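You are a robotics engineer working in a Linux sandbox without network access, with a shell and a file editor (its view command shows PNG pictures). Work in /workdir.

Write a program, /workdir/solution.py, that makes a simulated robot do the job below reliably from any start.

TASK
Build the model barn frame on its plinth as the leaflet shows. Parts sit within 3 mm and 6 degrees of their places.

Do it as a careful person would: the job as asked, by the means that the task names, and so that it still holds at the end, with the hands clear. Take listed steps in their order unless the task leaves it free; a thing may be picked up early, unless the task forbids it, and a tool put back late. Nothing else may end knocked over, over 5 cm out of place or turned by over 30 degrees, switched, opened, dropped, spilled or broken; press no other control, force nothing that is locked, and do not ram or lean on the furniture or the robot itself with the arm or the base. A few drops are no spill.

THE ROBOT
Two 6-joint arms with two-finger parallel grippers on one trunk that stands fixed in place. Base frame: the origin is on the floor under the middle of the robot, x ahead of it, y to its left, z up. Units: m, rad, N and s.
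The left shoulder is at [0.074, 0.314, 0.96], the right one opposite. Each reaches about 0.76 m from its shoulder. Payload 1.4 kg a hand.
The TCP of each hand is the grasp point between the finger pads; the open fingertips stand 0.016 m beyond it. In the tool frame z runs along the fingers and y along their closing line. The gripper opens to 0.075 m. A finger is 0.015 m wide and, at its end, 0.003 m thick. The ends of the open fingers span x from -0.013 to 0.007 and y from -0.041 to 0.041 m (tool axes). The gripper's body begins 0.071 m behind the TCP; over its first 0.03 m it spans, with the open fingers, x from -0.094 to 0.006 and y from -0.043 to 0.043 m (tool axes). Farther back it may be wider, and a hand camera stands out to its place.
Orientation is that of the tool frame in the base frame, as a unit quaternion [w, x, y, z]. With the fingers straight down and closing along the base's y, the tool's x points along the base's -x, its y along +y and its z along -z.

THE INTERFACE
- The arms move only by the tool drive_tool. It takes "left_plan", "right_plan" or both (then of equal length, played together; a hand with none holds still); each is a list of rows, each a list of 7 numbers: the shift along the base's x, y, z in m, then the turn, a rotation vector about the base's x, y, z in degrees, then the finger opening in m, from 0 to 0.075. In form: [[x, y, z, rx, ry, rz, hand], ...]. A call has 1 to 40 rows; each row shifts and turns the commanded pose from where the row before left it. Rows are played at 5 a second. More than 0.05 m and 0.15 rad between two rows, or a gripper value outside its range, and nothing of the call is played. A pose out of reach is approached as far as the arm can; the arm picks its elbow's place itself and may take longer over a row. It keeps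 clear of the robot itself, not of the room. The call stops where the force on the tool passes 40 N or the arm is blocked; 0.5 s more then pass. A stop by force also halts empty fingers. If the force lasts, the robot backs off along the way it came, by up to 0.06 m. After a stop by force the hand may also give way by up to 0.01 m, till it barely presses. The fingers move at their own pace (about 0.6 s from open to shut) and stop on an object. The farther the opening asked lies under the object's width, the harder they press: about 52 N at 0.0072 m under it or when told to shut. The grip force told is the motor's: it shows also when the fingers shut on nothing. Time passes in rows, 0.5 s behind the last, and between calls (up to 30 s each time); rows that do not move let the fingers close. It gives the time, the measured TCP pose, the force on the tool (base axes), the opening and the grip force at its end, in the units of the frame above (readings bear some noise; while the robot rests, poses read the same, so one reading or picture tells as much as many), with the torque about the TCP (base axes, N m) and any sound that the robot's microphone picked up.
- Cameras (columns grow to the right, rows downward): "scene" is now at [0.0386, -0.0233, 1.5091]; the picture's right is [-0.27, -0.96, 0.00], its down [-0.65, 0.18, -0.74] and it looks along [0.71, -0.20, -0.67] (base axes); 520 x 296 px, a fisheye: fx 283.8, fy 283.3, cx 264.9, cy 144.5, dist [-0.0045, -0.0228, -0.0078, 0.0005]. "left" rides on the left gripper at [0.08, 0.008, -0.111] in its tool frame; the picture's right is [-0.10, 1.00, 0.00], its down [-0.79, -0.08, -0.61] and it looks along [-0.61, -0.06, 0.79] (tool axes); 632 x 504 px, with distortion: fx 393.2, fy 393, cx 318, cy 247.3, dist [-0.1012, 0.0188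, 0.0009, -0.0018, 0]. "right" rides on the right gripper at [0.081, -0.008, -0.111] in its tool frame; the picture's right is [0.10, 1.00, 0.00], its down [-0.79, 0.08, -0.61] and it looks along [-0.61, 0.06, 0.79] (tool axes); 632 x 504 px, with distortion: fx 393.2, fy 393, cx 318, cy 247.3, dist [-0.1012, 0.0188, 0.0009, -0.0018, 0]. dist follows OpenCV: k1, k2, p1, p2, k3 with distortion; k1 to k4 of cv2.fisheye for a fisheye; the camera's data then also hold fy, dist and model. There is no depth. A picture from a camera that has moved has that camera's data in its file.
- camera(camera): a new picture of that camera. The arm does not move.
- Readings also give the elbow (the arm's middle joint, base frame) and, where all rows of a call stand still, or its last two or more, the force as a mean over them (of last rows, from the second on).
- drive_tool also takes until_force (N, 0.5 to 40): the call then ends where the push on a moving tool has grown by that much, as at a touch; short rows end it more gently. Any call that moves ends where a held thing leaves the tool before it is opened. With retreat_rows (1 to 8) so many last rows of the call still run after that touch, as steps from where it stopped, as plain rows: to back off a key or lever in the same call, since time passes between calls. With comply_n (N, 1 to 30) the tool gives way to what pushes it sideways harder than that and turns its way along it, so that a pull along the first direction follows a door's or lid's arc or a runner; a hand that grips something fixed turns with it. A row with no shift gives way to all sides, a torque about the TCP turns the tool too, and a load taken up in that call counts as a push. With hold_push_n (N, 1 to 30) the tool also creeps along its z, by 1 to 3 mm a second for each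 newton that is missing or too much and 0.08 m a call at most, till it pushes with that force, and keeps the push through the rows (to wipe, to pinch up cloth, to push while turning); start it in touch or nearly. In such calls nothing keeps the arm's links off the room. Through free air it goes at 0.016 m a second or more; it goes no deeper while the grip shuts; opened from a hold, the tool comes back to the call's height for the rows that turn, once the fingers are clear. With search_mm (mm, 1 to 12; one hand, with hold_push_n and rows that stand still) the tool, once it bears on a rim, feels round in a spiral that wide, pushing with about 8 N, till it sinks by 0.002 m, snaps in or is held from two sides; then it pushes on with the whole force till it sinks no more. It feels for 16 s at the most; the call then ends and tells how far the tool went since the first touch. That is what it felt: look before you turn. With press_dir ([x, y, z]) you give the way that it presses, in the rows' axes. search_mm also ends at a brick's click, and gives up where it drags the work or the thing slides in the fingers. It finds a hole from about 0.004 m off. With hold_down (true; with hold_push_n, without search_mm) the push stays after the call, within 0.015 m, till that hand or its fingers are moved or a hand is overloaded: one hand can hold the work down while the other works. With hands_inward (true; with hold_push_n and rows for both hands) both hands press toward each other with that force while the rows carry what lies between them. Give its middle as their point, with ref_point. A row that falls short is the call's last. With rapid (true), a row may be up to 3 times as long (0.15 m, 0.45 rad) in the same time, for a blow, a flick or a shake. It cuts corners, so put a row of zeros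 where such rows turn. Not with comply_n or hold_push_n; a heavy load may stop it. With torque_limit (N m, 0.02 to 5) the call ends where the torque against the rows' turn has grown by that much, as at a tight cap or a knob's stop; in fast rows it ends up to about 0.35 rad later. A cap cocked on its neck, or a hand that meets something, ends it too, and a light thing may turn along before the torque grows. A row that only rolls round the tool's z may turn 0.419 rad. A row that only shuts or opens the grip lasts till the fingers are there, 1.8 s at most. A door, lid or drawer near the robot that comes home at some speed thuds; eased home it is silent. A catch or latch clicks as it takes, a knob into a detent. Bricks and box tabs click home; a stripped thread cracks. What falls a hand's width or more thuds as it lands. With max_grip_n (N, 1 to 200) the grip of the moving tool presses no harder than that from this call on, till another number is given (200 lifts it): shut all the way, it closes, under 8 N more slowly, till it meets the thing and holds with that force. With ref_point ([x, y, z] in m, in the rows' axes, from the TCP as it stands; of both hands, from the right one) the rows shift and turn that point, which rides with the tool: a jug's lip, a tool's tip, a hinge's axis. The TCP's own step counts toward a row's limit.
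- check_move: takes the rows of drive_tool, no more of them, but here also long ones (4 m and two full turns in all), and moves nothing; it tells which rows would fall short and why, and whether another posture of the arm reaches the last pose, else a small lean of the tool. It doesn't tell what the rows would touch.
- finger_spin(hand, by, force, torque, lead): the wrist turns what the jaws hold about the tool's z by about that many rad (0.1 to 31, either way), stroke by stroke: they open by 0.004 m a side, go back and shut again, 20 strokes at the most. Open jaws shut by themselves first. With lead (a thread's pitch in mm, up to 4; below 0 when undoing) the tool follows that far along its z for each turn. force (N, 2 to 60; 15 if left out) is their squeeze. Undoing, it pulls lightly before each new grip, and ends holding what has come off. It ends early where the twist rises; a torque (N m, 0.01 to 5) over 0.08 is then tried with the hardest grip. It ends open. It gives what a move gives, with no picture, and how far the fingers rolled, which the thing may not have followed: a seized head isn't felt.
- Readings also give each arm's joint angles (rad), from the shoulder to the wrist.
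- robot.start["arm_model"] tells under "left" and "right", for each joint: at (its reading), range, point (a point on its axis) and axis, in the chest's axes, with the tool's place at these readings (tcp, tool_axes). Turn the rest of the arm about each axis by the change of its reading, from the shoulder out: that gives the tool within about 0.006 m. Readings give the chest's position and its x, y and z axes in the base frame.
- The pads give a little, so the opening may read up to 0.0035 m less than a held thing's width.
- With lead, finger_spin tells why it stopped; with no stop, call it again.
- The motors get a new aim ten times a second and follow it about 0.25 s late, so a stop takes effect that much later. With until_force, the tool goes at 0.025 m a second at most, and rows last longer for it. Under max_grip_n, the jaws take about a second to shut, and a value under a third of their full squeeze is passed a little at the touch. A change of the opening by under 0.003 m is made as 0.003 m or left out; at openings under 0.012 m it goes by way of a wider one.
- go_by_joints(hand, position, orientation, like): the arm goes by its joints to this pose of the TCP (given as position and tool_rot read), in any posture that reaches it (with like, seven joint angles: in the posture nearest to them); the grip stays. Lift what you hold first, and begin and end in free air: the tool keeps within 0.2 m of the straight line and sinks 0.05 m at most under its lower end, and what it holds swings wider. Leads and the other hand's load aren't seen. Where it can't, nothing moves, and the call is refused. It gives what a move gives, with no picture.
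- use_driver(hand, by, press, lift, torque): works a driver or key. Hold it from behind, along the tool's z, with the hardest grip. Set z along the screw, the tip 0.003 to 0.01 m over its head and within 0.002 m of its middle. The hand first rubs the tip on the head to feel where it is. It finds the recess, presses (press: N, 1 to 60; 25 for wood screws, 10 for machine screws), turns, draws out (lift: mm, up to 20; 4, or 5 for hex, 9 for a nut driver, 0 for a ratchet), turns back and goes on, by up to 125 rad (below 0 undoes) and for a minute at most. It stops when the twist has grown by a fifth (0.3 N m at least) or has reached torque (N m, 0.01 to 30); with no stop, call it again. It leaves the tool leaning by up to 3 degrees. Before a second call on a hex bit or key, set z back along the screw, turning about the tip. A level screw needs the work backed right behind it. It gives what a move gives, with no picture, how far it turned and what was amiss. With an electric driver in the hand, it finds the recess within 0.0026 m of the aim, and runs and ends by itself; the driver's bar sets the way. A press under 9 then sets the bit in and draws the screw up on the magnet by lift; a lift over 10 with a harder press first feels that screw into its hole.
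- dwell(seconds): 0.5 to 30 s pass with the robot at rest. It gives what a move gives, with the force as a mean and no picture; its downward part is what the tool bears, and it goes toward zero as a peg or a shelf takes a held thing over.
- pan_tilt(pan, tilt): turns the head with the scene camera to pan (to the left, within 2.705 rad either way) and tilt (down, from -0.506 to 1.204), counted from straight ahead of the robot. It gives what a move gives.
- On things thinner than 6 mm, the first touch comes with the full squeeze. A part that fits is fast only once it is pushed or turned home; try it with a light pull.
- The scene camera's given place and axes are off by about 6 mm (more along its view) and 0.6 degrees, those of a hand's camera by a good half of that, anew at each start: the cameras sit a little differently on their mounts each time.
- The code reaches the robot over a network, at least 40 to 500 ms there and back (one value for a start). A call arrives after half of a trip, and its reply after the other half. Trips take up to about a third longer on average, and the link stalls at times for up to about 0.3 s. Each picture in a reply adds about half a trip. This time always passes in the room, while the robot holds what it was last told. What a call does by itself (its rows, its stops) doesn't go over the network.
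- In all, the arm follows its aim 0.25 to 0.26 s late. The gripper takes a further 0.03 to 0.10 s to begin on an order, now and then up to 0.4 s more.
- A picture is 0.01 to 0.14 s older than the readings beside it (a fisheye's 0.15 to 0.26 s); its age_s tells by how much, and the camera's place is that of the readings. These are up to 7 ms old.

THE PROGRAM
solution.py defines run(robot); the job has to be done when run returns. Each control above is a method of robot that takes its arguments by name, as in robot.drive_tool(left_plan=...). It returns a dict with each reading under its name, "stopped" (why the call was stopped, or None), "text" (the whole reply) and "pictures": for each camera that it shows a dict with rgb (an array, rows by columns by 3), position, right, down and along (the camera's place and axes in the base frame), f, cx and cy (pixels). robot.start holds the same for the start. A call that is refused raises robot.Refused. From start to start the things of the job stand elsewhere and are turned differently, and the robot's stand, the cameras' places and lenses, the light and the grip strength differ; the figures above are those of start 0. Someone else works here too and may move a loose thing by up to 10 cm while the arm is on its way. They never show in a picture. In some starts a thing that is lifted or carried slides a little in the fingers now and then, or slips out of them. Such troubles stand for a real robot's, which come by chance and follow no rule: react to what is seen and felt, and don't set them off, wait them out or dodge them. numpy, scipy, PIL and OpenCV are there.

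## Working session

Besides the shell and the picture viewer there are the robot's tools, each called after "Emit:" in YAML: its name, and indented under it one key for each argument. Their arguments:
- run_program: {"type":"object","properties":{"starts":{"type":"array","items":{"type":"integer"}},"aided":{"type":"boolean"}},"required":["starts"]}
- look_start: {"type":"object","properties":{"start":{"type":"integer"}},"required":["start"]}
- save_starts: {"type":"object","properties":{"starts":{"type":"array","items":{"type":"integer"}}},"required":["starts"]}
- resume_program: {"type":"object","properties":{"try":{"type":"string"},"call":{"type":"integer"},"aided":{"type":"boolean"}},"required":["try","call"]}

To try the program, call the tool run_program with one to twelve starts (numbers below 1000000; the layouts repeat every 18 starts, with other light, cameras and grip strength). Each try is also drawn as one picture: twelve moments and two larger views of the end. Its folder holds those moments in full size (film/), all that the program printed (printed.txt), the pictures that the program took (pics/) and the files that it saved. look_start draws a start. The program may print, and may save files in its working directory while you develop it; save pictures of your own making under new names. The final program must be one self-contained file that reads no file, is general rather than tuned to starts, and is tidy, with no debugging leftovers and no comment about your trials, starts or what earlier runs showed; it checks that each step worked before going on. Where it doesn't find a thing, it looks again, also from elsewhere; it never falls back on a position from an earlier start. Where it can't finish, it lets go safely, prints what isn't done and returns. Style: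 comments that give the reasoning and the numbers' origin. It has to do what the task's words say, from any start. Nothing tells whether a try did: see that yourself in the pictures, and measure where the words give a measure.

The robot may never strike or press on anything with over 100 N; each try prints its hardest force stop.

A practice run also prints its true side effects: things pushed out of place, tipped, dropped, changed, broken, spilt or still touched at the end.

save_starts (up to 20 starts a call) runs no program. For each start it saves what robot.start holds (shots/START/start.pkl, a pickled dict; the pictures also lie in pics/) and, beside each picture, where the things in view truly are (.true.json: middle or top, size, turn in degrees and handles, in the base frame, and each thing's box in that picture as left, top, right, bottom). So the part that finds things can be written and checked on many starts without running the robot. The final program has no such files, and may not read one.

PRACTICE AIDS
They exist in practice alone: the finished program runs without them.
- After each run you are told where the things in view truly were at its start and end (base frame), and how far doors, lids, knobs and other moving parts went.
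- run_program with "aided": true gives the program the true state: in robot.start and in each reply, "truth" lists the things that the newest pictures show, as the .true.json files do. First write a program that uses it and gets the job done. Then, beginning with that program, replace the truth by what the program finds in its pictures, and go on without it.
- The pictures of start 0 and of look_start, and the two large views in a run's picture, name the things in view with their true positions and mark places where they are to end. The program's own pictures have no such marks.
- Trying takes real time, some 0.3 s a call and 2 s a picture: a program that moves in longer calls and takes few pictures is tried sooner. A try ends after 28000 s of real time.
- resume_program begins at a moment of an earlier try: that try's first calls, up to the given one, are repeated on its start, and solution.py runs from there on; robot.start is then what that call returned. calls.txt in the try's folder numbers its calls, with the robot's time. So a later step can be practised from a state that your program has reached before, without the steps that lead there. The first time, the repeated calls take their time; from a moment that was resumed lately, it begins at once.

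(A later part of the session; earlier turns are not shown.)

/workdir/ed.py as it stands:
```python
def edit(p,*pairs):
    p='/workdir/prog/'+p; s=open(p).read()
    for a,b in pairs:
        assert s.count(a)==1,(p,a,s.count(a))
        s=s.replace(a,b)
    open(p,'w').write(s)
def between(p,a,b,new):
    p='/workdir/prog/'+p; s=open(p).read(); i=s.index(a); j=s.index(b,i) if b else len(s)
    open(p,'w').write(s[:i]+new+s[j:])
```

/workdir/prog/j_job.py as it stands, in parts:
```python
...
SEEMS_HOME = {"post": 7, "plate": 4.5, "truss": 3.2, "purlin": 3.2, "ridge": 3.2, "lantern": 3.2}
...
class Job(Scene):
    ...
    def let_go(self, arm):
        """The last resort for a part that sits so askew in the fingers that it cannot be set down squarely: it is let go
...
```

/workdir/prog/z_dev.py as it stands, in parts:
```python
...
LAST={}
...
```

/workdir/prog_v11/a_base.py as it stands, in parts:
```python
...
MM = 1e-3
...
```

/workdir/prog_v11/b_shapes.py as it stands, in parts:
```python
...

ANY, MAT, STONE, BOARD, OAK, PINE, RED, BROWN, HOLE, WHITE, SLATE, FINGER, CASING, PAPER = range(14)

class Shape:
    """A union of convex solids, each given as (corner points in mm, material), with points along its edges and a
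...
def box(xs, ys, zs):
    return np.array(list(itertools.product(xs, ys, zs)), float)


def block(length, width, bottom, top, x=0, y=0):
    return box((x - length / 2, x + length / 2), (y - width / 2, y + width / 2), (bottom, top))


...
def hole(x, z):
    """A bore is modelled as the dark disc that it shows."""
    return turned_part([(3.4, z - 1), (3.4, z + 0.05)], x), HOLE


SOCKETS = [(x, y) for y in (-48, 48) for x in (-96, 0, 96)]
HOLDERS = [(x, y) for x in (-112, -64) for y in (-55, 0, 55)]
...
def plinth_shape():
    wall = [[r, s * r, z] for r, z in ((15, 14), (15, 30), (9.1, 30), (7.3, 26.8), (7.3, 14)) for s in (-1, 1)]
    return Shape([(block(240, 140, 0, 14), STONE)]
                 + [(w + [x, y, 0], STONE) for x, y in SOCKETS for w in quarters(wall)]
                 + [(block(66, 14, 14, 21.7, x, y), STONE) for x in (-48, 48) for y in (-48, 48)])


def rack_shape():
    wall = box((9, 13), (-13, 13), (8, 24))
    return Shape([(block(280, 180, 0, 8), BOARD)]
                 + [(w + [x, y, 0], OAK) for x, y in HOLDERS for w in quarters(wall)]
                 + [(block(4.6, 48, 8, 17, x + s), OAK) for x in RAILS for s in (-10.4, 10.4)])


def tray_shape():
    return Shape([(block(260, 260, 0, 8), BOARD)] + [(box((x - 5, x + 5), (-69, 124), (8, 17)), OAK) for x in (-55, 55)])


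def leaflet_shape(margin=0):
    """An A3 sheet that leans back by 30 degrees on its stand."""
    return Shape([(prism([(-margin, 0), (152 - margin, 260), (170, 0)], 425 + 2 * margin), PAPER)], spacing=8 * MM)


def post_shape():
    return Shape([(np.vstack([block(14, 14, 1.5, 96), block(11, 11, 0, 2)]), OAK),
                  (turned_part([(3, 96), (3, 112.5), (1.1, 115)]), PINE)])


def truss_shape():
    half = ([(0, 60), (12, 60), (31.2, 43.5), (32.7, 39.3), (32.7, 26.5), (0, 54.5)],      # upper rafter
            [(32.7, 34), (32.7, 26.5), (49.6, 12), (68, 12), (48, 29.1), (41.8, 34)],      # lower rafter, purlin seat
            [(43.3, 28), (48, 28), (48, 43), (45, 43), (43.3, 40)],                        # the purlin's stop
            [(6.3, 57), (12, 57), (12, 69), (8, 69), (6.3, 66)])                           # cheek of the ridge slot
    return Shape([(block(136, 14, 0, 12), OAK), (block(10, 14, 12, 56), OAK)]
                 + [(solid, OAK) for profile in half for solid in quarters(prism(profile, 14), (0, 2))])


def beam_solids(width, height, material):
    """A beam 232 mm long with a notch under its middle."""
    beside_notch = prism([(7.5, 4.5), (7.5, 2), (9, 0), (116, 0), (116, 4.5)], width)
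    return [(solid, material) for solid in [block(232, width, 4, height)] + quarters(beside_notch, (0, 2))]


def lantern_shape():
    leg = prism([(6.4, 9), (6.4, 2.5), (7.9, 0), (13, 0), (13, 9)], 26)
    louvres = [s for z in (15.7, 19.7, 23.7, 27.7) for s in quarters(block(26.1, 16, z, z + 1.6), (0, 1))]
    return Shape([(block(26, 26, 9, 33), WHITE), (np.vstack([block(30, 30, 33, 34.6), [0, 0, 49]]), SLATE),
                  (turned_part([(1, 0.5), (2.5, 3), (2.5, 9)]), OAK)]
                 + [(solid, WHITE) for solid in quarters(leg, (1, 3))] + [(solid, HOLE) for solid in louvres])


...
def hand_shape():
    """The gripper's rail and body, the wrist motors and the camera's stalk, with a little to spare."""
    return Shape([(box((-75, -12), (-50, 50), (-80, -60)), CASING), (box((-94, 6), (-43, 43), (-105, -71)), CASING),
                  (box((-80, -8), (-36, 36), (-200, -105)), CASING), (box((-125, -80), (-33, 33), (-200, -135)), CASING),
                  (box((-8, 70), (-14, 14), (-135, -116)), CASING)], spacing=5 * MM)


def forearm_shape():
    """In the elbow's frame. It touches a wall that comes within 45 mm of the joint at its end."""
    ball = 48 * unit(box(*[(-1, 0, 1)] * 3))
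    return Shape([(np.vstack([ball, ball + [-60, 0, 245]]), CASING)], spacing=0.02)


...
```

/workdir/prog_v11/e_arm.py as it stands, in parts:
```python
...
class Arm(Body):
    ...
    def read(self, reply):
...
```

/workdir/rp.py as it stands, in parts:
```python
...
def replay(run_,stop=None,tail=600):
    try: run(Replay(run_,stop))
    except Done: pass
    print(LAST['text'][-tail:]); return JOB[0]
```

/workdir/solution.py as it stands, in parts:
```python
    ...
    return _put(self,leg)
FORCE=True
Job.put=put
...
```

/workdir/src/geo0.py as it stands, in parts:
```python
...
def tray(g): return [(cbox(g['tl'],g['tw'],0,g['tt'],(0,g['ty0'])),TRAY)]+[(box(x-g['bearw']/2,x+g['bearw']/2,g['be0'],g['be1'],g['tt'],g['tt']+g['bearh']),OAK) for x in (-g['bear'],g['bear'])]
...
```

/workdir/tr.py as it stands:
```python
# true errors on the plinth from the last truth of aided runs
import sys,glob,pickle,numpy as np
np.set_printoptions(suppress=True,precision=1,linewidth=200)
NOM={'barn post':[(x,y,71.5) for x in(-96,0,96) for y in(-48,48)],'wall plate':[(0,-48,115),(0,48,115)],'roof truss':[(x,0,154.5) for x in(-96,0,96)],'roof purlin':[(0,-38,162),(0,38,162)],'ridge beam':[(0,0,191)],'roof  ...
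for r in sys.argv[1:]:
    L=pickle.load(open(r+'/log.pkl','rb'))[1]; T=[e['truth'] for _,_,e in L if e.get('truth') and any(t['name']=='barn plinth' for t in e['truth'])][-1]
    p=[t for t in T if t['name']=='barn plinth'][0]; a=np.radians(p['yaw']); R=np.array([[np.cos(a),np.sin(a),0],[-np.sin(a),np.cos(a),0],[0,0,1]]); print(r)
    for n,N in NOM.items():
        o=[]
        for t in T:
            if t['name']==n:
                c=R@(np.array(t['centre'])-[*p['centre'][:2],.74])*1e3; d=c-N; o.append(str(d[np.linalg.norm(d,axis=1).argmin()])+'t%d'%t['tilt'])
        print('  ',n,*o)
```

```bash
cd /workdir; sed -i 's/^FORCE=True/FORCE=False/' prog/z_dev.py; python tr.py runs/030_* | grep -v 'post\|plate\|truss'; grep -n -B6 -A8 'no free path' runs/030_start434/log.txt | cut -c1-190; grep -n -B4 -A6 'no free path' runs/029_start425/log.txt | cut -c1-190
```

```text
runs/030_start421
   roof purlin [-0.7  0.   0. ]t0 [-0.3  0.   0. ]t0
   ridge beam [-2.  0.  0.]t0
   roof lantern [-2.   0.  -0.5]t0
runs/030_start433
   roof purlin [ 0.1 -0.5  0. ]t0 [-1.1  0.4  0. ]t0
   ridge beam [0. 0. 0.]t0
   roof lantern [ 1.   0.2 -0.5]t0
runs/030_start434
   roof purlin [-0.4  1.   0. ]t0 [0.3 1.  0. ]t0
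   ridge beam [-0.  1.  0.]t0
   roof lantern [-1.   1.  -0.5]t0
runs/030_start435
   roof purlin [0.7 0.  0. ]t0 [0.3 0.  0. ]t0
   ridge beam [-1. -0.  0.]t0
   roof lantern [-1.  -0.  -0.5]t0
runs/030_start436
   roof purlin [-1.  -0.1  0. ]t0 [0.  0.1 0. ]t0
   ridge beam [1.  0.1 0. ]t0
   roof lantern [ 1.   0.1 -0.5]t0
runs/030_start437
   roof purlin [ 1.7 -0.9  0. ]t0 [ 1.4 -1.   0. ]t0
   ridge beam [ 1. -1.  0.]t0
   roof lantern [ 1.  -1.  -0.5]t0
240-558 r  put   d[0.  0.1 0. ] err[-0.1 -0.6 13. ][-0.5 -0.2 -0.3] slip[ 0. -0.  0.][ 0.  0. -0.] ridge:111/0.73 low 
241-560 rP put   d[ 0.3 -0.4  0.2] err[ 0.1  0.2 -0.2][ 0.1 -0.1 -0.1] roof[ 0.1  0.2 -0. ] slip[ 0.1 -0.  -0. ][0.  0.1 0. ] ridge:117/0.75 low 
242-563 r  put   d[-0.5  0.6 -0.4] SET[-0.1  0.2 -0.2][ 0.2  0.1 -0.1] ridge:215/0.74 low 
243-566 l  inspe d[-0.1 -0.5  1.3] purlin@0.1(24) purlin@0.3(0) ridge@0.2(42) low 
244-568 l  inspe d[0.2 0.1 0.8] purlin@0.1(5) purlin@0.3(12) ridge@0.3(45) low 
245-LEG lantern right cost 17.1 pitch 60 open 16/16 to [445.  112.5 932.8] yaw -91 up [0. 0. 1.]  (0.0s)
246:!at 569 Setback: there is no free path
247-LEG lantern right cost 23.1 pitch 60 open 16/16 to [445.  112.5 932.8] yaw -91 up [0. 0. 1.]  (0.0s)
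248:!at 570 Setback: there is no free path
249-LEG lantern right cost 25.1 pitch 90 open 16/16 to [ 402.7 -374.8  753. ] yaw -177 up [-0.   1.   0.1] STOP (0.5s)
250-573 r  reach d[ 0.8 -1.3  1.5] err[ 1.2 -0.8 66.6][-0.2 -0.5 -0. ] lantern:218/0.68 low 
251-576 r  reach d[ 0.4 -0.3 -0.3] err[ 1.6  2.  26.2][ 0.6 -0.4  0.3] lantern:226/0.76 low 
252-579 r  reach d[ 0.7 -0.3  0.6] err[-0.9 -0.2 23.6][ 0.3  0.1 -0.5] lantern:228/0.78 low 
253-581 r  reach d[ 0.4 -0.6  0.1] err[ 2.  -0.5  1.8][ 0.4 -0.5 -0. ] lantern:228/0.79 low 
254-584 r  pick  d[0.1 0.2 0. ] slip[-0.2 -0.   0.7][-0.  0.  0.] lantern:203/0.80 low 
255-586 r  put   d[0.7 0.2 0.3] err[ 1.1 -1.7 45.4][ 0.1 -0.6 -0.1] slip[-0.  0. -0.][-0.1 -0.1 -0. ] lantern:204/0.78 low 
256-589 r  put   d[0.4 0.2 0.2] err[ 0.8 -0.  15.9][ 0.1 -0.1 -0. ] slip[ 0.  0. -0.][-0. -0. -0.] lantern:204/0.78 low 
168-380 r  put   d[-0.   0.7 -0.2] SET[-0.6  0.1 -0.3][-0.1 -0.2  0.1] ridge:151/0.82 low 
169-382 r  inspe d[-0.6  1.   0.9] purlin@-0.3(27) purlin@0.2(0) ridge@-0.3(41) low 
170-385 l  inspe d[0.8 1.1 0.4] purlin@-0.3(9) purlin@0.2(17) ridge@-0.2(38) low 
171-LEG lantern right cost 13.8 pitch 60 open 16/16 to [339.3  41.  932.4] yaw 89 up [ 0. -0.  1.]  (0.1s)
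172:!at 386 Setback: there is no free path
173-LEG lantern right cost 19.8 pitch 60 open 16/16 to [339.3  41.  932.4] yaw 89 up [ 0. -0.  1.]  (0.1s)
174-389 r  reach d[2.1 2.3 0.7] err[ 1.3 -1.2 67.4][ 0.4 -1.4 -0.5] lantern:203/0.79 low 
175-392 r  reach d[ 0.3 -0.4 -0.2] err[ 0.1  1.8 24.1][ 0.  -0.3 -0. ] lantern:206/0.76 low 
176-394 r  reach d[ 0.5  0.8 -0.2] err[-2.1  2.1 -1.3][ 0.5 -0.  -0.1] lantern:206/0.73 low 
177-397 r  pick  d[ 0.2 -0.1  0. ] slip[-0.3  1.5  0.1][-1.3  0.2  2. ] lantern:204/0.73 low 
178-400 r  put   d[ 2.  -0.7  0.7] err[-1.1  0.8 42.4][-0.3  0.3 -0.2] slip[-0.1  0.   0. ][ 0.  -0.1  0.2] lantern:199/0.73 low 
```

```bash
cd /workdir; cp -r prog prog_v12
cat mk.sh; cat prog/a_base.py prog/d_xfind.py
```

```text
#!/bin/bash
cd /workdir; cat prog/[a-y]_*.py > solution.py; [ "$1" = final ] || cat prog/z_dev.py >> solution.py; python3 -m py_compile solution.py
"""Build the model barn frame: six posts, two wall plates, three trusses, two purlins, the ridge and the lantern.

The fits leave about 2 mm of lead-in, while the arms' readings are off by far more. So the program keeps a model
of every part, matches the models' edges to each picture, and lets one Kalman filter estimate the parts' poses
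together with the errors of the arms and cameras. Each part is then picked, hovered over its place until the
picture shows it in line, lowered, and checked.

Poses are 4 x 4 matrices in metres. Shapes are written in millimetres, as measured in the hand cameras' pictures.
"""
import collections
import contextlib
import itertools

import cv2
import numpy as np
from scipy.spatial import ConvexHull
from scipy.spatial.transform import Rotation

MM = 1e-3
DEG = np.pi / 180
X, Y, Z = range(3)
RNG = np.random.default_rng(0)
inv = np.linalg.inv
norm = np.linalg.norm


class Setback(Exception):
    """A step did not work; the caller may try it another way."""


# ---------------------------------------------------------------------------------------------------- frames

def frame(axes=np.eye(3), origin=(0, 0, 0)):
    T = np.eye(4)
    T[:3, :3], T[:3, 3] = axes, origin
    return T


def shift(x=0.0, y=0.0, z=0.0):
    return frame(origin=(x, y, z))


def turn(axis, angle):
    T, c, s = np.eye(4), np.cos(angle), np.sin(angle)
    i, j = (axis + 1) % 3, (axis + 2) % 3
    T[i, i], T[i, j], T[j, i], T[j, j] = c, -s, s, c
    return T


def carry(T, points):
    return np.asarray(points) @ T[:3, :3].T + T[:3, 3]


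def rotvec(T):
    return Rotation.from_matrix(T[:3, :3]).as_rotvec()


def nudged(T, step):
    """T moved by step[:3] and turned about its own origin by step[3:], both in its parent's axes."""
    return frame(Rotation.from_rotvec(step[3:]).as_matrix() @ T[:3, :3], T[:3, 3] + step[:3])


def offset(T, goal):
    """The step that nudges T onto goal."""
    return np.r_[goal[:3, 3] - T[:3, 3], rotvec(goal @ inv(T))]


def adjoint(T):
    """Takes a small motion given in the frame T to the same motion about the parent's origin."""
    A = np.zeros((6, 6))
    A[:3, :3] = A[3:, 3:] = T[:3, :3]
    A[:3, 3:] = np.cross(T[:3, 3], T[:3, :3].T).T
    return A


def heading(T):
    return np.arctan2(T[1, 0], T[0, 0])


def unit(v):
    return v / (norm(v, axis=-1, keepdims=True) + 1e-12)


# ------------------------------------------------------------------------------------------------ kinematics
# Lengths and ranges are those of robot.start["arm_model"], reduced to the six joints that move. The side is +1 for
# the left arm and -1 for the right one.

UPPER_ARM, FOREARM, WRIST_LINK, ELBOW_BEND, SHOULDER_OUT = 0.264, 0.2522, 0.0739, 0.2402, 0.02
WRIST_IN_TOOL = np.array([-0.044, 0, -0.1664])
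JOINT_LOW = np.array([-2.583, -1.536, 0.035, -1.536, -1.536, -2.059])
JOINT_HIGH = np.array([2.583, 2.059, 3.054, 1.536, 1.536, 2.059])
JOINT_AXES = (Z, Y, Y, Y, X, Z)
LINKS = (shift(), shift(x=SHOULDER_OUT), shift(z=UPPER_ARM),
         turn(Y, -ELBOW_BEND) @ shift(z=FOREARM) @ turn(Y, ELBOW_BEND), shift(z=WRIST_LINK), shift())
FINGERS_DOWN, WIDE_OPEN = turn(Y, np.pi), 0.075
# Folded out to the sides, the arms leave the head a view of the whole table, and stay clear of the walls.
PARKED = {side: np.array([32 * side, -12, 112, 78, 0, 32 * side]) * DEG for side in (1, -1)}


def shoulder(side):
    return np.array([0.06, 0.3 * side, 0.96])


def joint_frames(side, q):
    frames, T = [], shift(*shoulder(side))
    for link, axis, angle in zip(LINKS, JOINT_AXES, q):
        T = T @ link @ turn(axis, angle)
        frames.append(T)
    return frames


def tool_at(side, q):
    return joint_frames(side, q)[-1] @ shift(*-WRIST_IN_TOOL)


def joints_for(side, T, zero=0.0):
    """Joint angles for one or many tool poses, and the angle left to the nearest limit (below 0: out of reach).
    The limits hold for the motors, which read zero less than the true joints."""
    R = T[..., :3, :3]
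    wx, wy, wz = np.moveaxis(T[..., :3, 3] + R @ WRIST_IN_TOOL - shoulder(side), -1, 0)
    swing = np.arctan2(wy, wx)
    c, s = np.cos(swing)[..., None], np.sin(swing)[..., None]
    out, across = c * R[..., 0, :] + s * R[..., 1, :], c * R[..., 1, :] - s * R[..., 0, :]
    slope = np.arctan2(out[..., 2], R[..., 2, 2]) % (2 * np.pi)
    r, z = np.hypot(wx, wy) - SHOULDER_OUT - WRIST_LINK * np.sin(slope), wz - WRIST_LINK * np.cos(slope)
    cos_elbow = (r * r + z * z - UPPER_ARM ** 2 - FOREARM ** 2) / (2 * UPPER_ARM * FOREARM)
    elbow = np.arccos(np.clip(cos_elbow, -1, 1))
    lift = np.arctan2(r, z) - np.arctan2(FOREARM * np.sin(elbow), UPPER_ARM + FOREARM * np.cos(elbow))
    q = np.stack([swing, lift, elbow + ELBOW_BEND, slope - lift - elbow - ELBOW_BEND,
                  -np.arcsin(np.clip(across[..., 2], -1, 1)), np.arctan2(across[..., 0], across[..., 1])], -1)
    # A nearly straight elbow counts as a limit too: there a millimetre takes a large turn of the joints.
    motor = q - zero
    straight = 0.9 * (1 - np.maximum(cos_elbow, np.cos(np.maximum(motor[..., 2] - ELBOW_BEND, 0))))
    return q, np.minimum(np.minimum(motor - JOINT_LOW, JOINT_HIGH - motor).min(-1), straight)




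# ---------------------------------------------------------------------------------------------------- finding

class Clues:
    """How much better each material would explain the pixels of a view than the known scene does. All is kept in the
    table's frame, which stays valid when the table is later found a little elsewhere."""

    def __init__(self, view, table, scene):
        self.view, self.step = view, 1 if view.fisheye else 2
        size, eye = view.size // self.step, view.camera.pose()
        rays = view.rays((np.dstack(np.indices(size[::-1])[::-1]) + 0.5) * self.step - 0.5)
        depth, _, material, _ = cast([(body.shape, body.pose()) for body in scene], eye[:3, 3], rays)
        image = cv2.resize(view.image, size, interpolation=cv2.INTER_AREA)
        likeness = view.likeness(image).reshape(PAPER + 1, -1)
        # The table's rim, the leaflet's drawings, the hands and overexposed pine would only mislead.
        bleached = (material == PINE) & (image[..., 1].ravel() > 235)
        known = np.uint8(np.isin(material, list(COLOURS)) & ~bleached).reshape(size[::-1])
        known = cv2.erode(known, np.ones((7, 7))).ravel()
        # A material has to beat the expected one, and must not fall far behind the likeliest.
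        rival = np.maximum(likeness[material, np.arange(len(rays))], likeness.max(0) - 3)
        self.gain = np.clip((likeness - rival) / 3, -1, 1) * known
        self.eye, self.rays, self.depth = inv(table.pose()) @ eye, rays @ table.pose()[:3, :3], depth

    def worth(self, skin, poses):
        """The picture's area that confirms the skin at each of the poses, less the area that refutes it."""
        points = np.einsum("pij,nj->pni", poses[:, :3, :3], skin[:, :3], optimize=True) + poses[:, None, :3, 3]
        uv, toward = self.view.pixels(points, self.eye), self.eye[:3, 3] - points
        index = np.int32((uv.clip(0, self.view.size - 2) + 0.5) // self.step) @ [1, self.view.size[0] // self.step]
        reach = norm(toward, axis=2)
        facing = np.maximum(((toward @ poses[:, :3, :3]) * skin[:, 3:6]).sum(2), 0) / reach
        area = facing * (self.eye[2, 3] / reach) ** 2 * self.view.holds(uv, 0) * (reach < self.depth[index] + 2 * MM)
        # On average a quarter of a body's skin faces the eye, so a perfect match is worth about 1.
        return 4 * (area * self.gain[skin[:, 6].astype(int), index]).mean(1)


class Relief:
    """The heights of the known things over the table, in cells of 3 mm."""

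    def __init__(self, table, things):
        self.heights = np.zeros((400, 700), np.float32)
        for body in things:
            T = inv(table.pose()) @ body.pose()
            for corners in body.shape.corners:
                corners, cover = carry(T, corners), np.zeros_like(self.heights)
                cv2.fillConvexPoly(cover, cv2.convexHull(self.cells(corners)[:, ::-1].copy()), corners[:, 2].max())
                self.heights = np.maximum(self.heights, cover)
        # Shrunk by a cell, so that a part that only touches a neighbour does not seem to lie on it.
        self.heights = cv2.erode(self.heights, np.ones((3, 3)))

    def cells(self, points):
        return np.int32(np.clip(points[..., :2] / (3 * MM) + [0, 350], 0, [399, 699]))

    def gaps(self, points, poses):
        """How far the points could sink together from each of the poses."""
        points = np.einsum("pij,nj->pni", poses[:, :3, :3], points, optimize=True) + poses[:, None, :3, 3]
        return (points[..., 2] - self.heights[tuple(np.moveaxis(self.cells(points), -1, 0))]).min(1)


# The ways in which a thing comes to rest on something flat, twins aside. The lantern lies on its eaves and a leg.
RESTS = {"post": [(X, 0), (X, 90)], "truss": [(X, 0), (X, 90)], "plate": [(X, 0), (X, 0), (X, 90)],
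         "purlin": [(X, 0), (X, 0), (X, 90), (X, 180)], "ridge": [(X, 0), (X, 0), (X, 90), (X, 180)],
         "lantern": [(X, 0), (X, 86.5), (Y, 86.5)]}


def find(family, clues, relief, near, radius, upright=False, tilting=False):
    """Where a body, with what stands on it, explains the clues best: a few poses on the table, the best first.
    Poses are drawn so that they cover a telling pixel, and the better ones are improved by ever smaller changes."""
    body = family[0]
    skin = np.vstack([np.c_[carry(T, b.shape.skin[:, :3]), b.shape.skin[:, 3:6] @ T[:3, :3].T, b.shape.skin[:, 6:]]
                      for b in family for T in [inv(body.pose()) @ b.pose()]])
    skin = skin[RNG.choice(len(skin), 600, p=skin[:, 7] / skin[:, 7].sum())]
    rests = np.array([turn(axis, angle * DEG) for axis, angle in ([(X, 0)] if upright else RESTS[body.kind])])
    feet = body.shape.outline[RNG.permutation(len(body.shape.outline))[:120]]

    def score(poses, rest, points):
        poses[:, Z, 3] = np.maximum(poses[:, Z, 3], -(poses[:, Z, :3] @ feet.T).min(1))
        gaps = relief.gaps(feet, poses)
        if not tilting:
            poses[:, Z, 3] -= gaps
        # Floating, sinking and leaning count against a pose, but clear pictures can outweigh that.
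        lean = norm(poses[:, 2, :3] - rest[:, 2, :3], axis=1)
        odd = np.minimum(np.abs(gaps) / 0.008, 1) + np.minimum(lean / 0.2, 1)
        far = (norm(poses[:, :2, 3] - near[:2], axis=1) / radius) ** 2
        return np.mean([clue.worth(skin[:points], poses) for clue in clues], 0) - 0.04 * (tilting * odd + far)

    poses, rest = [], rests[RNG.integers(len(rests), size=6000)]
    for clue, own in zip(clues, np.array_split(rest, len(clues))):
        far = norm((clue.eye[:3, 3] + clue.depth[:, None] * clue.rays - near)[:, :2], axis=1) / radius
        odds = (np.maximum(clue.gain[skin[:40, 6].astype(int)], 0).mean(0) ** 2 + 1e-6) / (1 + far ** 4)
        pixel = RNG.choice(len(odds), len(own), p=odds / odds.sum())
        T = np.tile(np.eye(4), (len(own), 1, 1))
        T[:, :3, :3] = Rotation.from_euler("z", RNG.uniform(0, 2 * np.pi, len(own))).as_matrix() @ own[:, :3, :3]
        spot = np.einsum("pij,pj->pi", T[:, :3, :3], skin[RNG.integers(len(skin), size=len(own)), :3])
        rise = spot[:, 2] - (T[:, 2, :3] @ feet.T).min(1)
        reach = clue.depth[pixel] + rise / np.minimum(clue.rays[pixel, 2], -0.2)
        T[:, :3, 3] = clue.eye[:3, 3] + reach[:, None] * clue.rays[pixel] - spot
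        poses.append(T)
    poses = np.vstack(poses)
    scores = score(poses, rest, 80)
    stride = np.r_[0.01 + 0.2 * (body.shape.high - body.shape.low), 0.35 * tilting, 0.35 * tilting, 0.35]
    for keep, scale, points in ((200, 1, 80), (120, 0.7, 120), (80, 0.5, 160), (50, 0.3, 250), (30, 0.2, 400),
                                (24, 0.12, 600), (16, 0.08, 600), (12, 0.05, 600), (12, 0.03, 600)):
        best = np.argsort(-scores)[:keep]
        poses, rest = np.repeat(poses[best], 16, 0), rest[best]
        steps = RNG.normal(size=(len(poses), 6)) * (RNG.random((len(poses), 6)) < 0.6) * scale * stride
        steps[::16] = 0
        middle = poses[:, :3, :3] @ body.shape.middle + poses[:, :3, 3]
        middle += np.einsum("pij,pj->pi", poses[:, :3, :3], steps[:, :3])
        poses[:, :3, :3] = Rotation.from_rotvec(steps[:, 3:]).as_matrix() @ poses[:, :3, :3]
        poses[:, :3, 3] = middle - poses[:, :3, :3] @ body.shape.middle
        scores = score(poses, np.repeat(rest, 16, 0), points).reshape(-1, 16)
        poses, scores = poses[scores.argmax(1) + 16 * np.arange(len(rest))], scores.max(1)
    return poses[np.argsort(-scores)[:6]]


def mat_corners(view, height):
    """The corners of the green mat that covers the table, in mm."""
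    likeness = view.likeness(view.image)
    mat = cv2.morphologyEx(np.uint8((likeness.argmax(0) == MAT) & (likeness[MAT] > 2)), cv2.MORPH_OPEN, np.ones((5, 5)))
    _, labels, stats, _ = cv2.connectedComponentsWithStats(mat)
    pixels = np.argwhere((mat > 0) & (stats[labels, cv2.CC_STAT_AREA] > 2000))
    if len(pixels) < 10000:
        raise Setback("the table is not in sight")
    rays, eye = view.rays(pixels[:, ::-1]), view.camera.pose()[:3, 3]
    return cv2.boxPoints(cv2.minAreaRect(np.float32((eye + rays * (height - eye[2]) / rays[:, 2:])[:, :2] / MM)))


def walls_shape(corners):
    """A wall and a cabinet stand at the table's ends. They are put 15 mm nearer for the error in the corners, but not
    nearer than the 490 mm that the parked arms prove to be free."""
    ends = np.split(corners[np.argsort(corners[:, Y])], 2)
    return Shape([([(x, side * (max(side * y - 15, 490) + out), z) for out in (0, 100) for z in (0, 700)
                    for x, y in end + [[-400], [400]] * unit(end[1] - end[0])], CASING)
                  for side, end in zip((-1, 1), ends)], spacing=0.1)


def table_shape(corners):
    return Shape([([(x, y, z) for x, y in corners for z in (-20, 0)], MAT)], spacing=0.02)
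```

```bash
cd /workdir; awk 'length>120{print FILENAME":"FNR": "$0}' prog/[a-y]_*.py
```

```text
prog/b_shapes.py:115:     return Shape([(block(260, 260, 0, 8), BOARD)] + [(box((x - 5, x + 5), (-69, 124), (8, 17)), OAK) for x in (-55, 55)])
prog/b_shapes.py:164:                   (box((-80, -8), (-36, 36), (-200, -105)), CASING), (box((-125, -80), (-33, 33), (-200, -135)), CASING),
prog/b_shapes.py:180: SHAPES = {"stand": stand_shape(), "plinth": plinth_shape(), "rack": rack_shape(), "tray": tray_shape(), "leaflet": leaflet_shape(),
prog/b_shapes.py:181:           "post": post_shape(), "plate": Shape([(block(224, 14, 0, 10), PINE)] + [hole(x, z) for x in (-96, 0, 96) for z in (10, 0.9)]),
prog/c_view.py:114:                                             * np.clip(2 * np.cos(2 * angle - k * np.pi / 4) - 1, 0, 1)) for k in range(8)]
prog/c_view.py:116:             discs = [cv2.getStructuringElement(cv2.MORPH_ELLIPSE, (2 * round(r * reach) + 1,) * 2) for r in (0.5, 1, 1.5)]
prog/c_view.py:117:             self.edge_maps[reach] = np.array([cv2.GaussianBlur(sum(cv2.dilate(m, d) for d in discs) / 3, (0, 0), reach / 3)
prog/c_view.py:162:         owner, local, ends, points, tangents, uv, rays = (a[keep] for a in (owner, local, ends, points, tangents, uv, rays))
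prog/c_view.py:168:         # A face that is seen at a grazing angle, like the side of a held beam, is hit far from its edge but in its plane.
prog/e_arm.py:78:         """The shapes of forearm and hand with the tool at T, and of a load given as (shape, pose in the tool's frame)."""
prog/e_arm.py:156:             count = int(max(np.abs(end - start).max() / rate, norm(step[:3]) / 0.03, np.abs(end - start).sum() / 0.14)) + 1
prog/g_scene.py:149:             body.loosen(spread((0.7, 0.3, 3), (1.5, 7, 1.5)) * min(1 + body.misses, 3), PINCH @ turn(Y, np.arctan2(up[X], up[Z])))
prog/g_scene.py:160:         """The edges round the part's middle, or those of a post's peg, vote between its pose and the one that looks alike."""
prog/g_scene.py:312:         """Keep that one of the poses which, once fitted, matches the view's edges best. Tells whether it is any good."""
prog/g_scene.py:315:         sigma = spread(2.5, np.clip(0.2 / body.shape.radius, 2, 6)) * ([1] * 6 if body in self.parts else [1, 1, 0, 0, 0, 1])
prog/g_scene.py:320:             trials.append((sum(fit.count * (fit.share - POOR_SHARE) for fit in fits.values()), fits[body], self.world.save()))
prog/j_job.py:10: # The leaflet's steps, as poses on the plinth (x, y, z in mm, quarter turns). The heights add up from the sockets' floor.
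prog/j_job.py:13:              ("post", SOCKETS, 14, 0), ("plate", [(0, -48), (0, 48)], 110, 0), ("truss", [(-96, 0), (0, 0), (96, 0)], 120, 1),
prog/j_job.py:16: # How far a part sinks from its first possible touch to its seat (mm), and how high it may seem to stand and yet count as
prog/j_job.py:17: # home: the picture tells a held part's height to about 2 mm, while a part that is caught stands high by its whole depth.
prog/j_job.py:65:                 if np.ptp(heights) < 1 * MM and heights[0] < 0.01 and self.inset(carry(self.table.T @ T, ground)).min() > 0.01:
prog/j_job.py:71:         """The first leg of the cheapest chain of grips that takes the part to one of the goals on the base, if need be by
prog/j_job.py:106:         return np.array([shift(*RNG.uniform((0.25, -0.25, 0.85), (0.55, 0.25, 1.1))) @ turn(Z, RNG.uniform(0, 2 * np.pi))
prog/j_job.py:126:             if clearance(*hands, 0.015) >= 0.015 <= clearance(sum(hands, [(beam.shape, poses[k])]), self.obstacles(beam), 0.015):
prog/j_job.py:127:                 return offer, Leg(costs[k, index, turned], beam, taker, grip, turns[turned], None, None, opening, opening)
prog/j_job.py:149:         poses = [shift(x, middle + y, here[Z, 3]) @ turn(Z, heading(here) + a * DEG) for x in np.arange(0.32, 0.53, 0.015)
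prog/j_job.py:160:             if all(gap < -1 * MM or clearance([(SLAB, T) for T in way], [other], gap) >= gap for other, gap in zip(others, gaps)):
prog/j_job.py:166:                         return Leg(cost[k], plinth, arm, grip, twin, self.table, inv(self.table.pose()) @ way[-1], opening, opening)
prog/j_job.py:332:         """The last resort for a part that sits so askew in the fingers that it cannot be set down squarely: it is let go
prog/j_job.py:342:             if self.inset(carry(T, lowest)).min() > 0.04 and clearance(arm.solids(T, WIDE_OPEN, arm.load()), others, 0.02) >= 0.02:
prog/j_job.py:427:             return (np.abs(carry(inv(self.plinth.pose()) @ part.pose(), part.shape.outline))[:, :2] < SLAB.high[:2]).all(1).any()
prog/j_job.py:429:         urgent = [arm.held for arm in self.arms if arm.held] or sorted(filter(astray, loose), key=lambda p: -p.middle()[Z])[:1]
prog/j_job.py:438:                     return min(legs, key=lambda leg: leg.cost + 20 * norm((leg.part.middle() - shoulder(leg.arm.side))[:2]))
prog/j_job.py:451:             gaps = {other: clearance([(part.shape, part.pose())], [(other.shape, other.pose())], 0.06) for other in loose}
prog/j_job.py:454:                     leg = self.plan(other, self.table, [T for T in self.stops(other) if norm(T[:3, 3] - part.middle()) > 0.2])
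prog/j_job.py:528:         print(f"Not finished: {reason}. Not in place:", ", ".join(f"{count} x {kind}" for kind, count in missing.items()))
```

```bash
cd /workdir; cat > z21.py <<'E'
exec(open('rp.py').read())
import re
FORCE=True
replay(sys.argv[1],None,1)
f=lambda t:re.sub(r'\(\d+\.\ds\)','',t)
a,b=f(LAST['text']).split('\n'),f(open(sys.argv[1]+'/log.txt').read()).split('\n')
d=[i for i,(x,y) in enumerate(zip(a,b)) if x!=y]
print(sys.argv[1],len(a),len(b),'lines differ:',len(d), (a[d[0]],b[d[0]]) if d else '')
E
python - <<'E'
exec(open('ed.py').read())
edit('b_shapes.py',
("""    return Shape([(block(260, 260, 0, 8), BOARD)] + [(box((x - 5, x + 5), (-69, 124), (8, 17)), OAK) for x in (-55, 55)])
""","""    return Shape([(block(260, 260, 0, 8), BOARD)]
                 + [(box((x - 5, x + 5), (-69, 124), (8, 17)), OAK) for x in (-55, 55)])
"""),
("""    return Shape([(box((-75, -12), (-50, 50), (-80, -60)), CASING), (box((-94, 6), (-43, 43), (-105, -71)), CASING),
                  (box((-80, -8), (-36, 36), (-200, -105)), CASING), (box((-125, -80), (-33, 33), (-200, -135)), CASING),
                  (box((-8, 70), (-14, 14), (-135, -116)), CASING)], spacing=5 * MM)
""","""    solids = (box((-75, -12), (-50, 50), (-80, -60)), box((-94, 6), (-43, 43), (-105, -71)),
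              box((-80, -8), (-36, 36), (-200, -105)), box((-125, -80), (-33, 33), (-200, -135)),
              box((-8, 70), (-14, 14), (-135, -116)))
    return Shape([(solid, CASING) for solid in solids], spacing=5 * MM)
"""),
("""def truss_shape():""","""def plate_shape():
    return Shape([(block(224, 14, 0, 10), PINE)] + [hole(x, z) for x in (-96, 0, 96) for z in (10, 0.9)])


def truss_shape():"""),
("""SOCKETS = [(x, y) for y in""","""# In mm from each board's middle: the plinth's sockets, the rack's holders for posts and rails for trusses, and the rows
# in which the beams lie on the tray.
SOCKETS = [(x, y) for y in"""),
("""ANY, MAT, STONE,""","""# Materials. An edge shows where two of them meet, and most have a known colour.
ANY, MAT, STONE,"""))
between('b_shapes.py','SHAPES = {',None,'''SHAPES = {"plinth": plinth_shape(), "rack": rack_shape(), "tray": tray_shape(), "leaflet": leaflet_shape(),
          "post": post_shape(), "plate": plate_shape(), "truss": truss_shape(),
          "purlin": Shape(beam_solids(10, 16, RED)), "ridge": Shape(beam_solids(12, 22, BROWN) + [hole(0, 22)]),
          "lantern": lantern_shape(), "hand": hand_shape(), "forearm": forearm_shape(),
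          "camera": Shape([(block(30, 30, -30, 2), CASING)])}
''')
E
grep -n '"stand"' prog/*.py
```

```text
prog/g_scene.py:30:        self.bounds = [Body(self.world, "stand", None, np.eye(4), spread(0, 0))]
```

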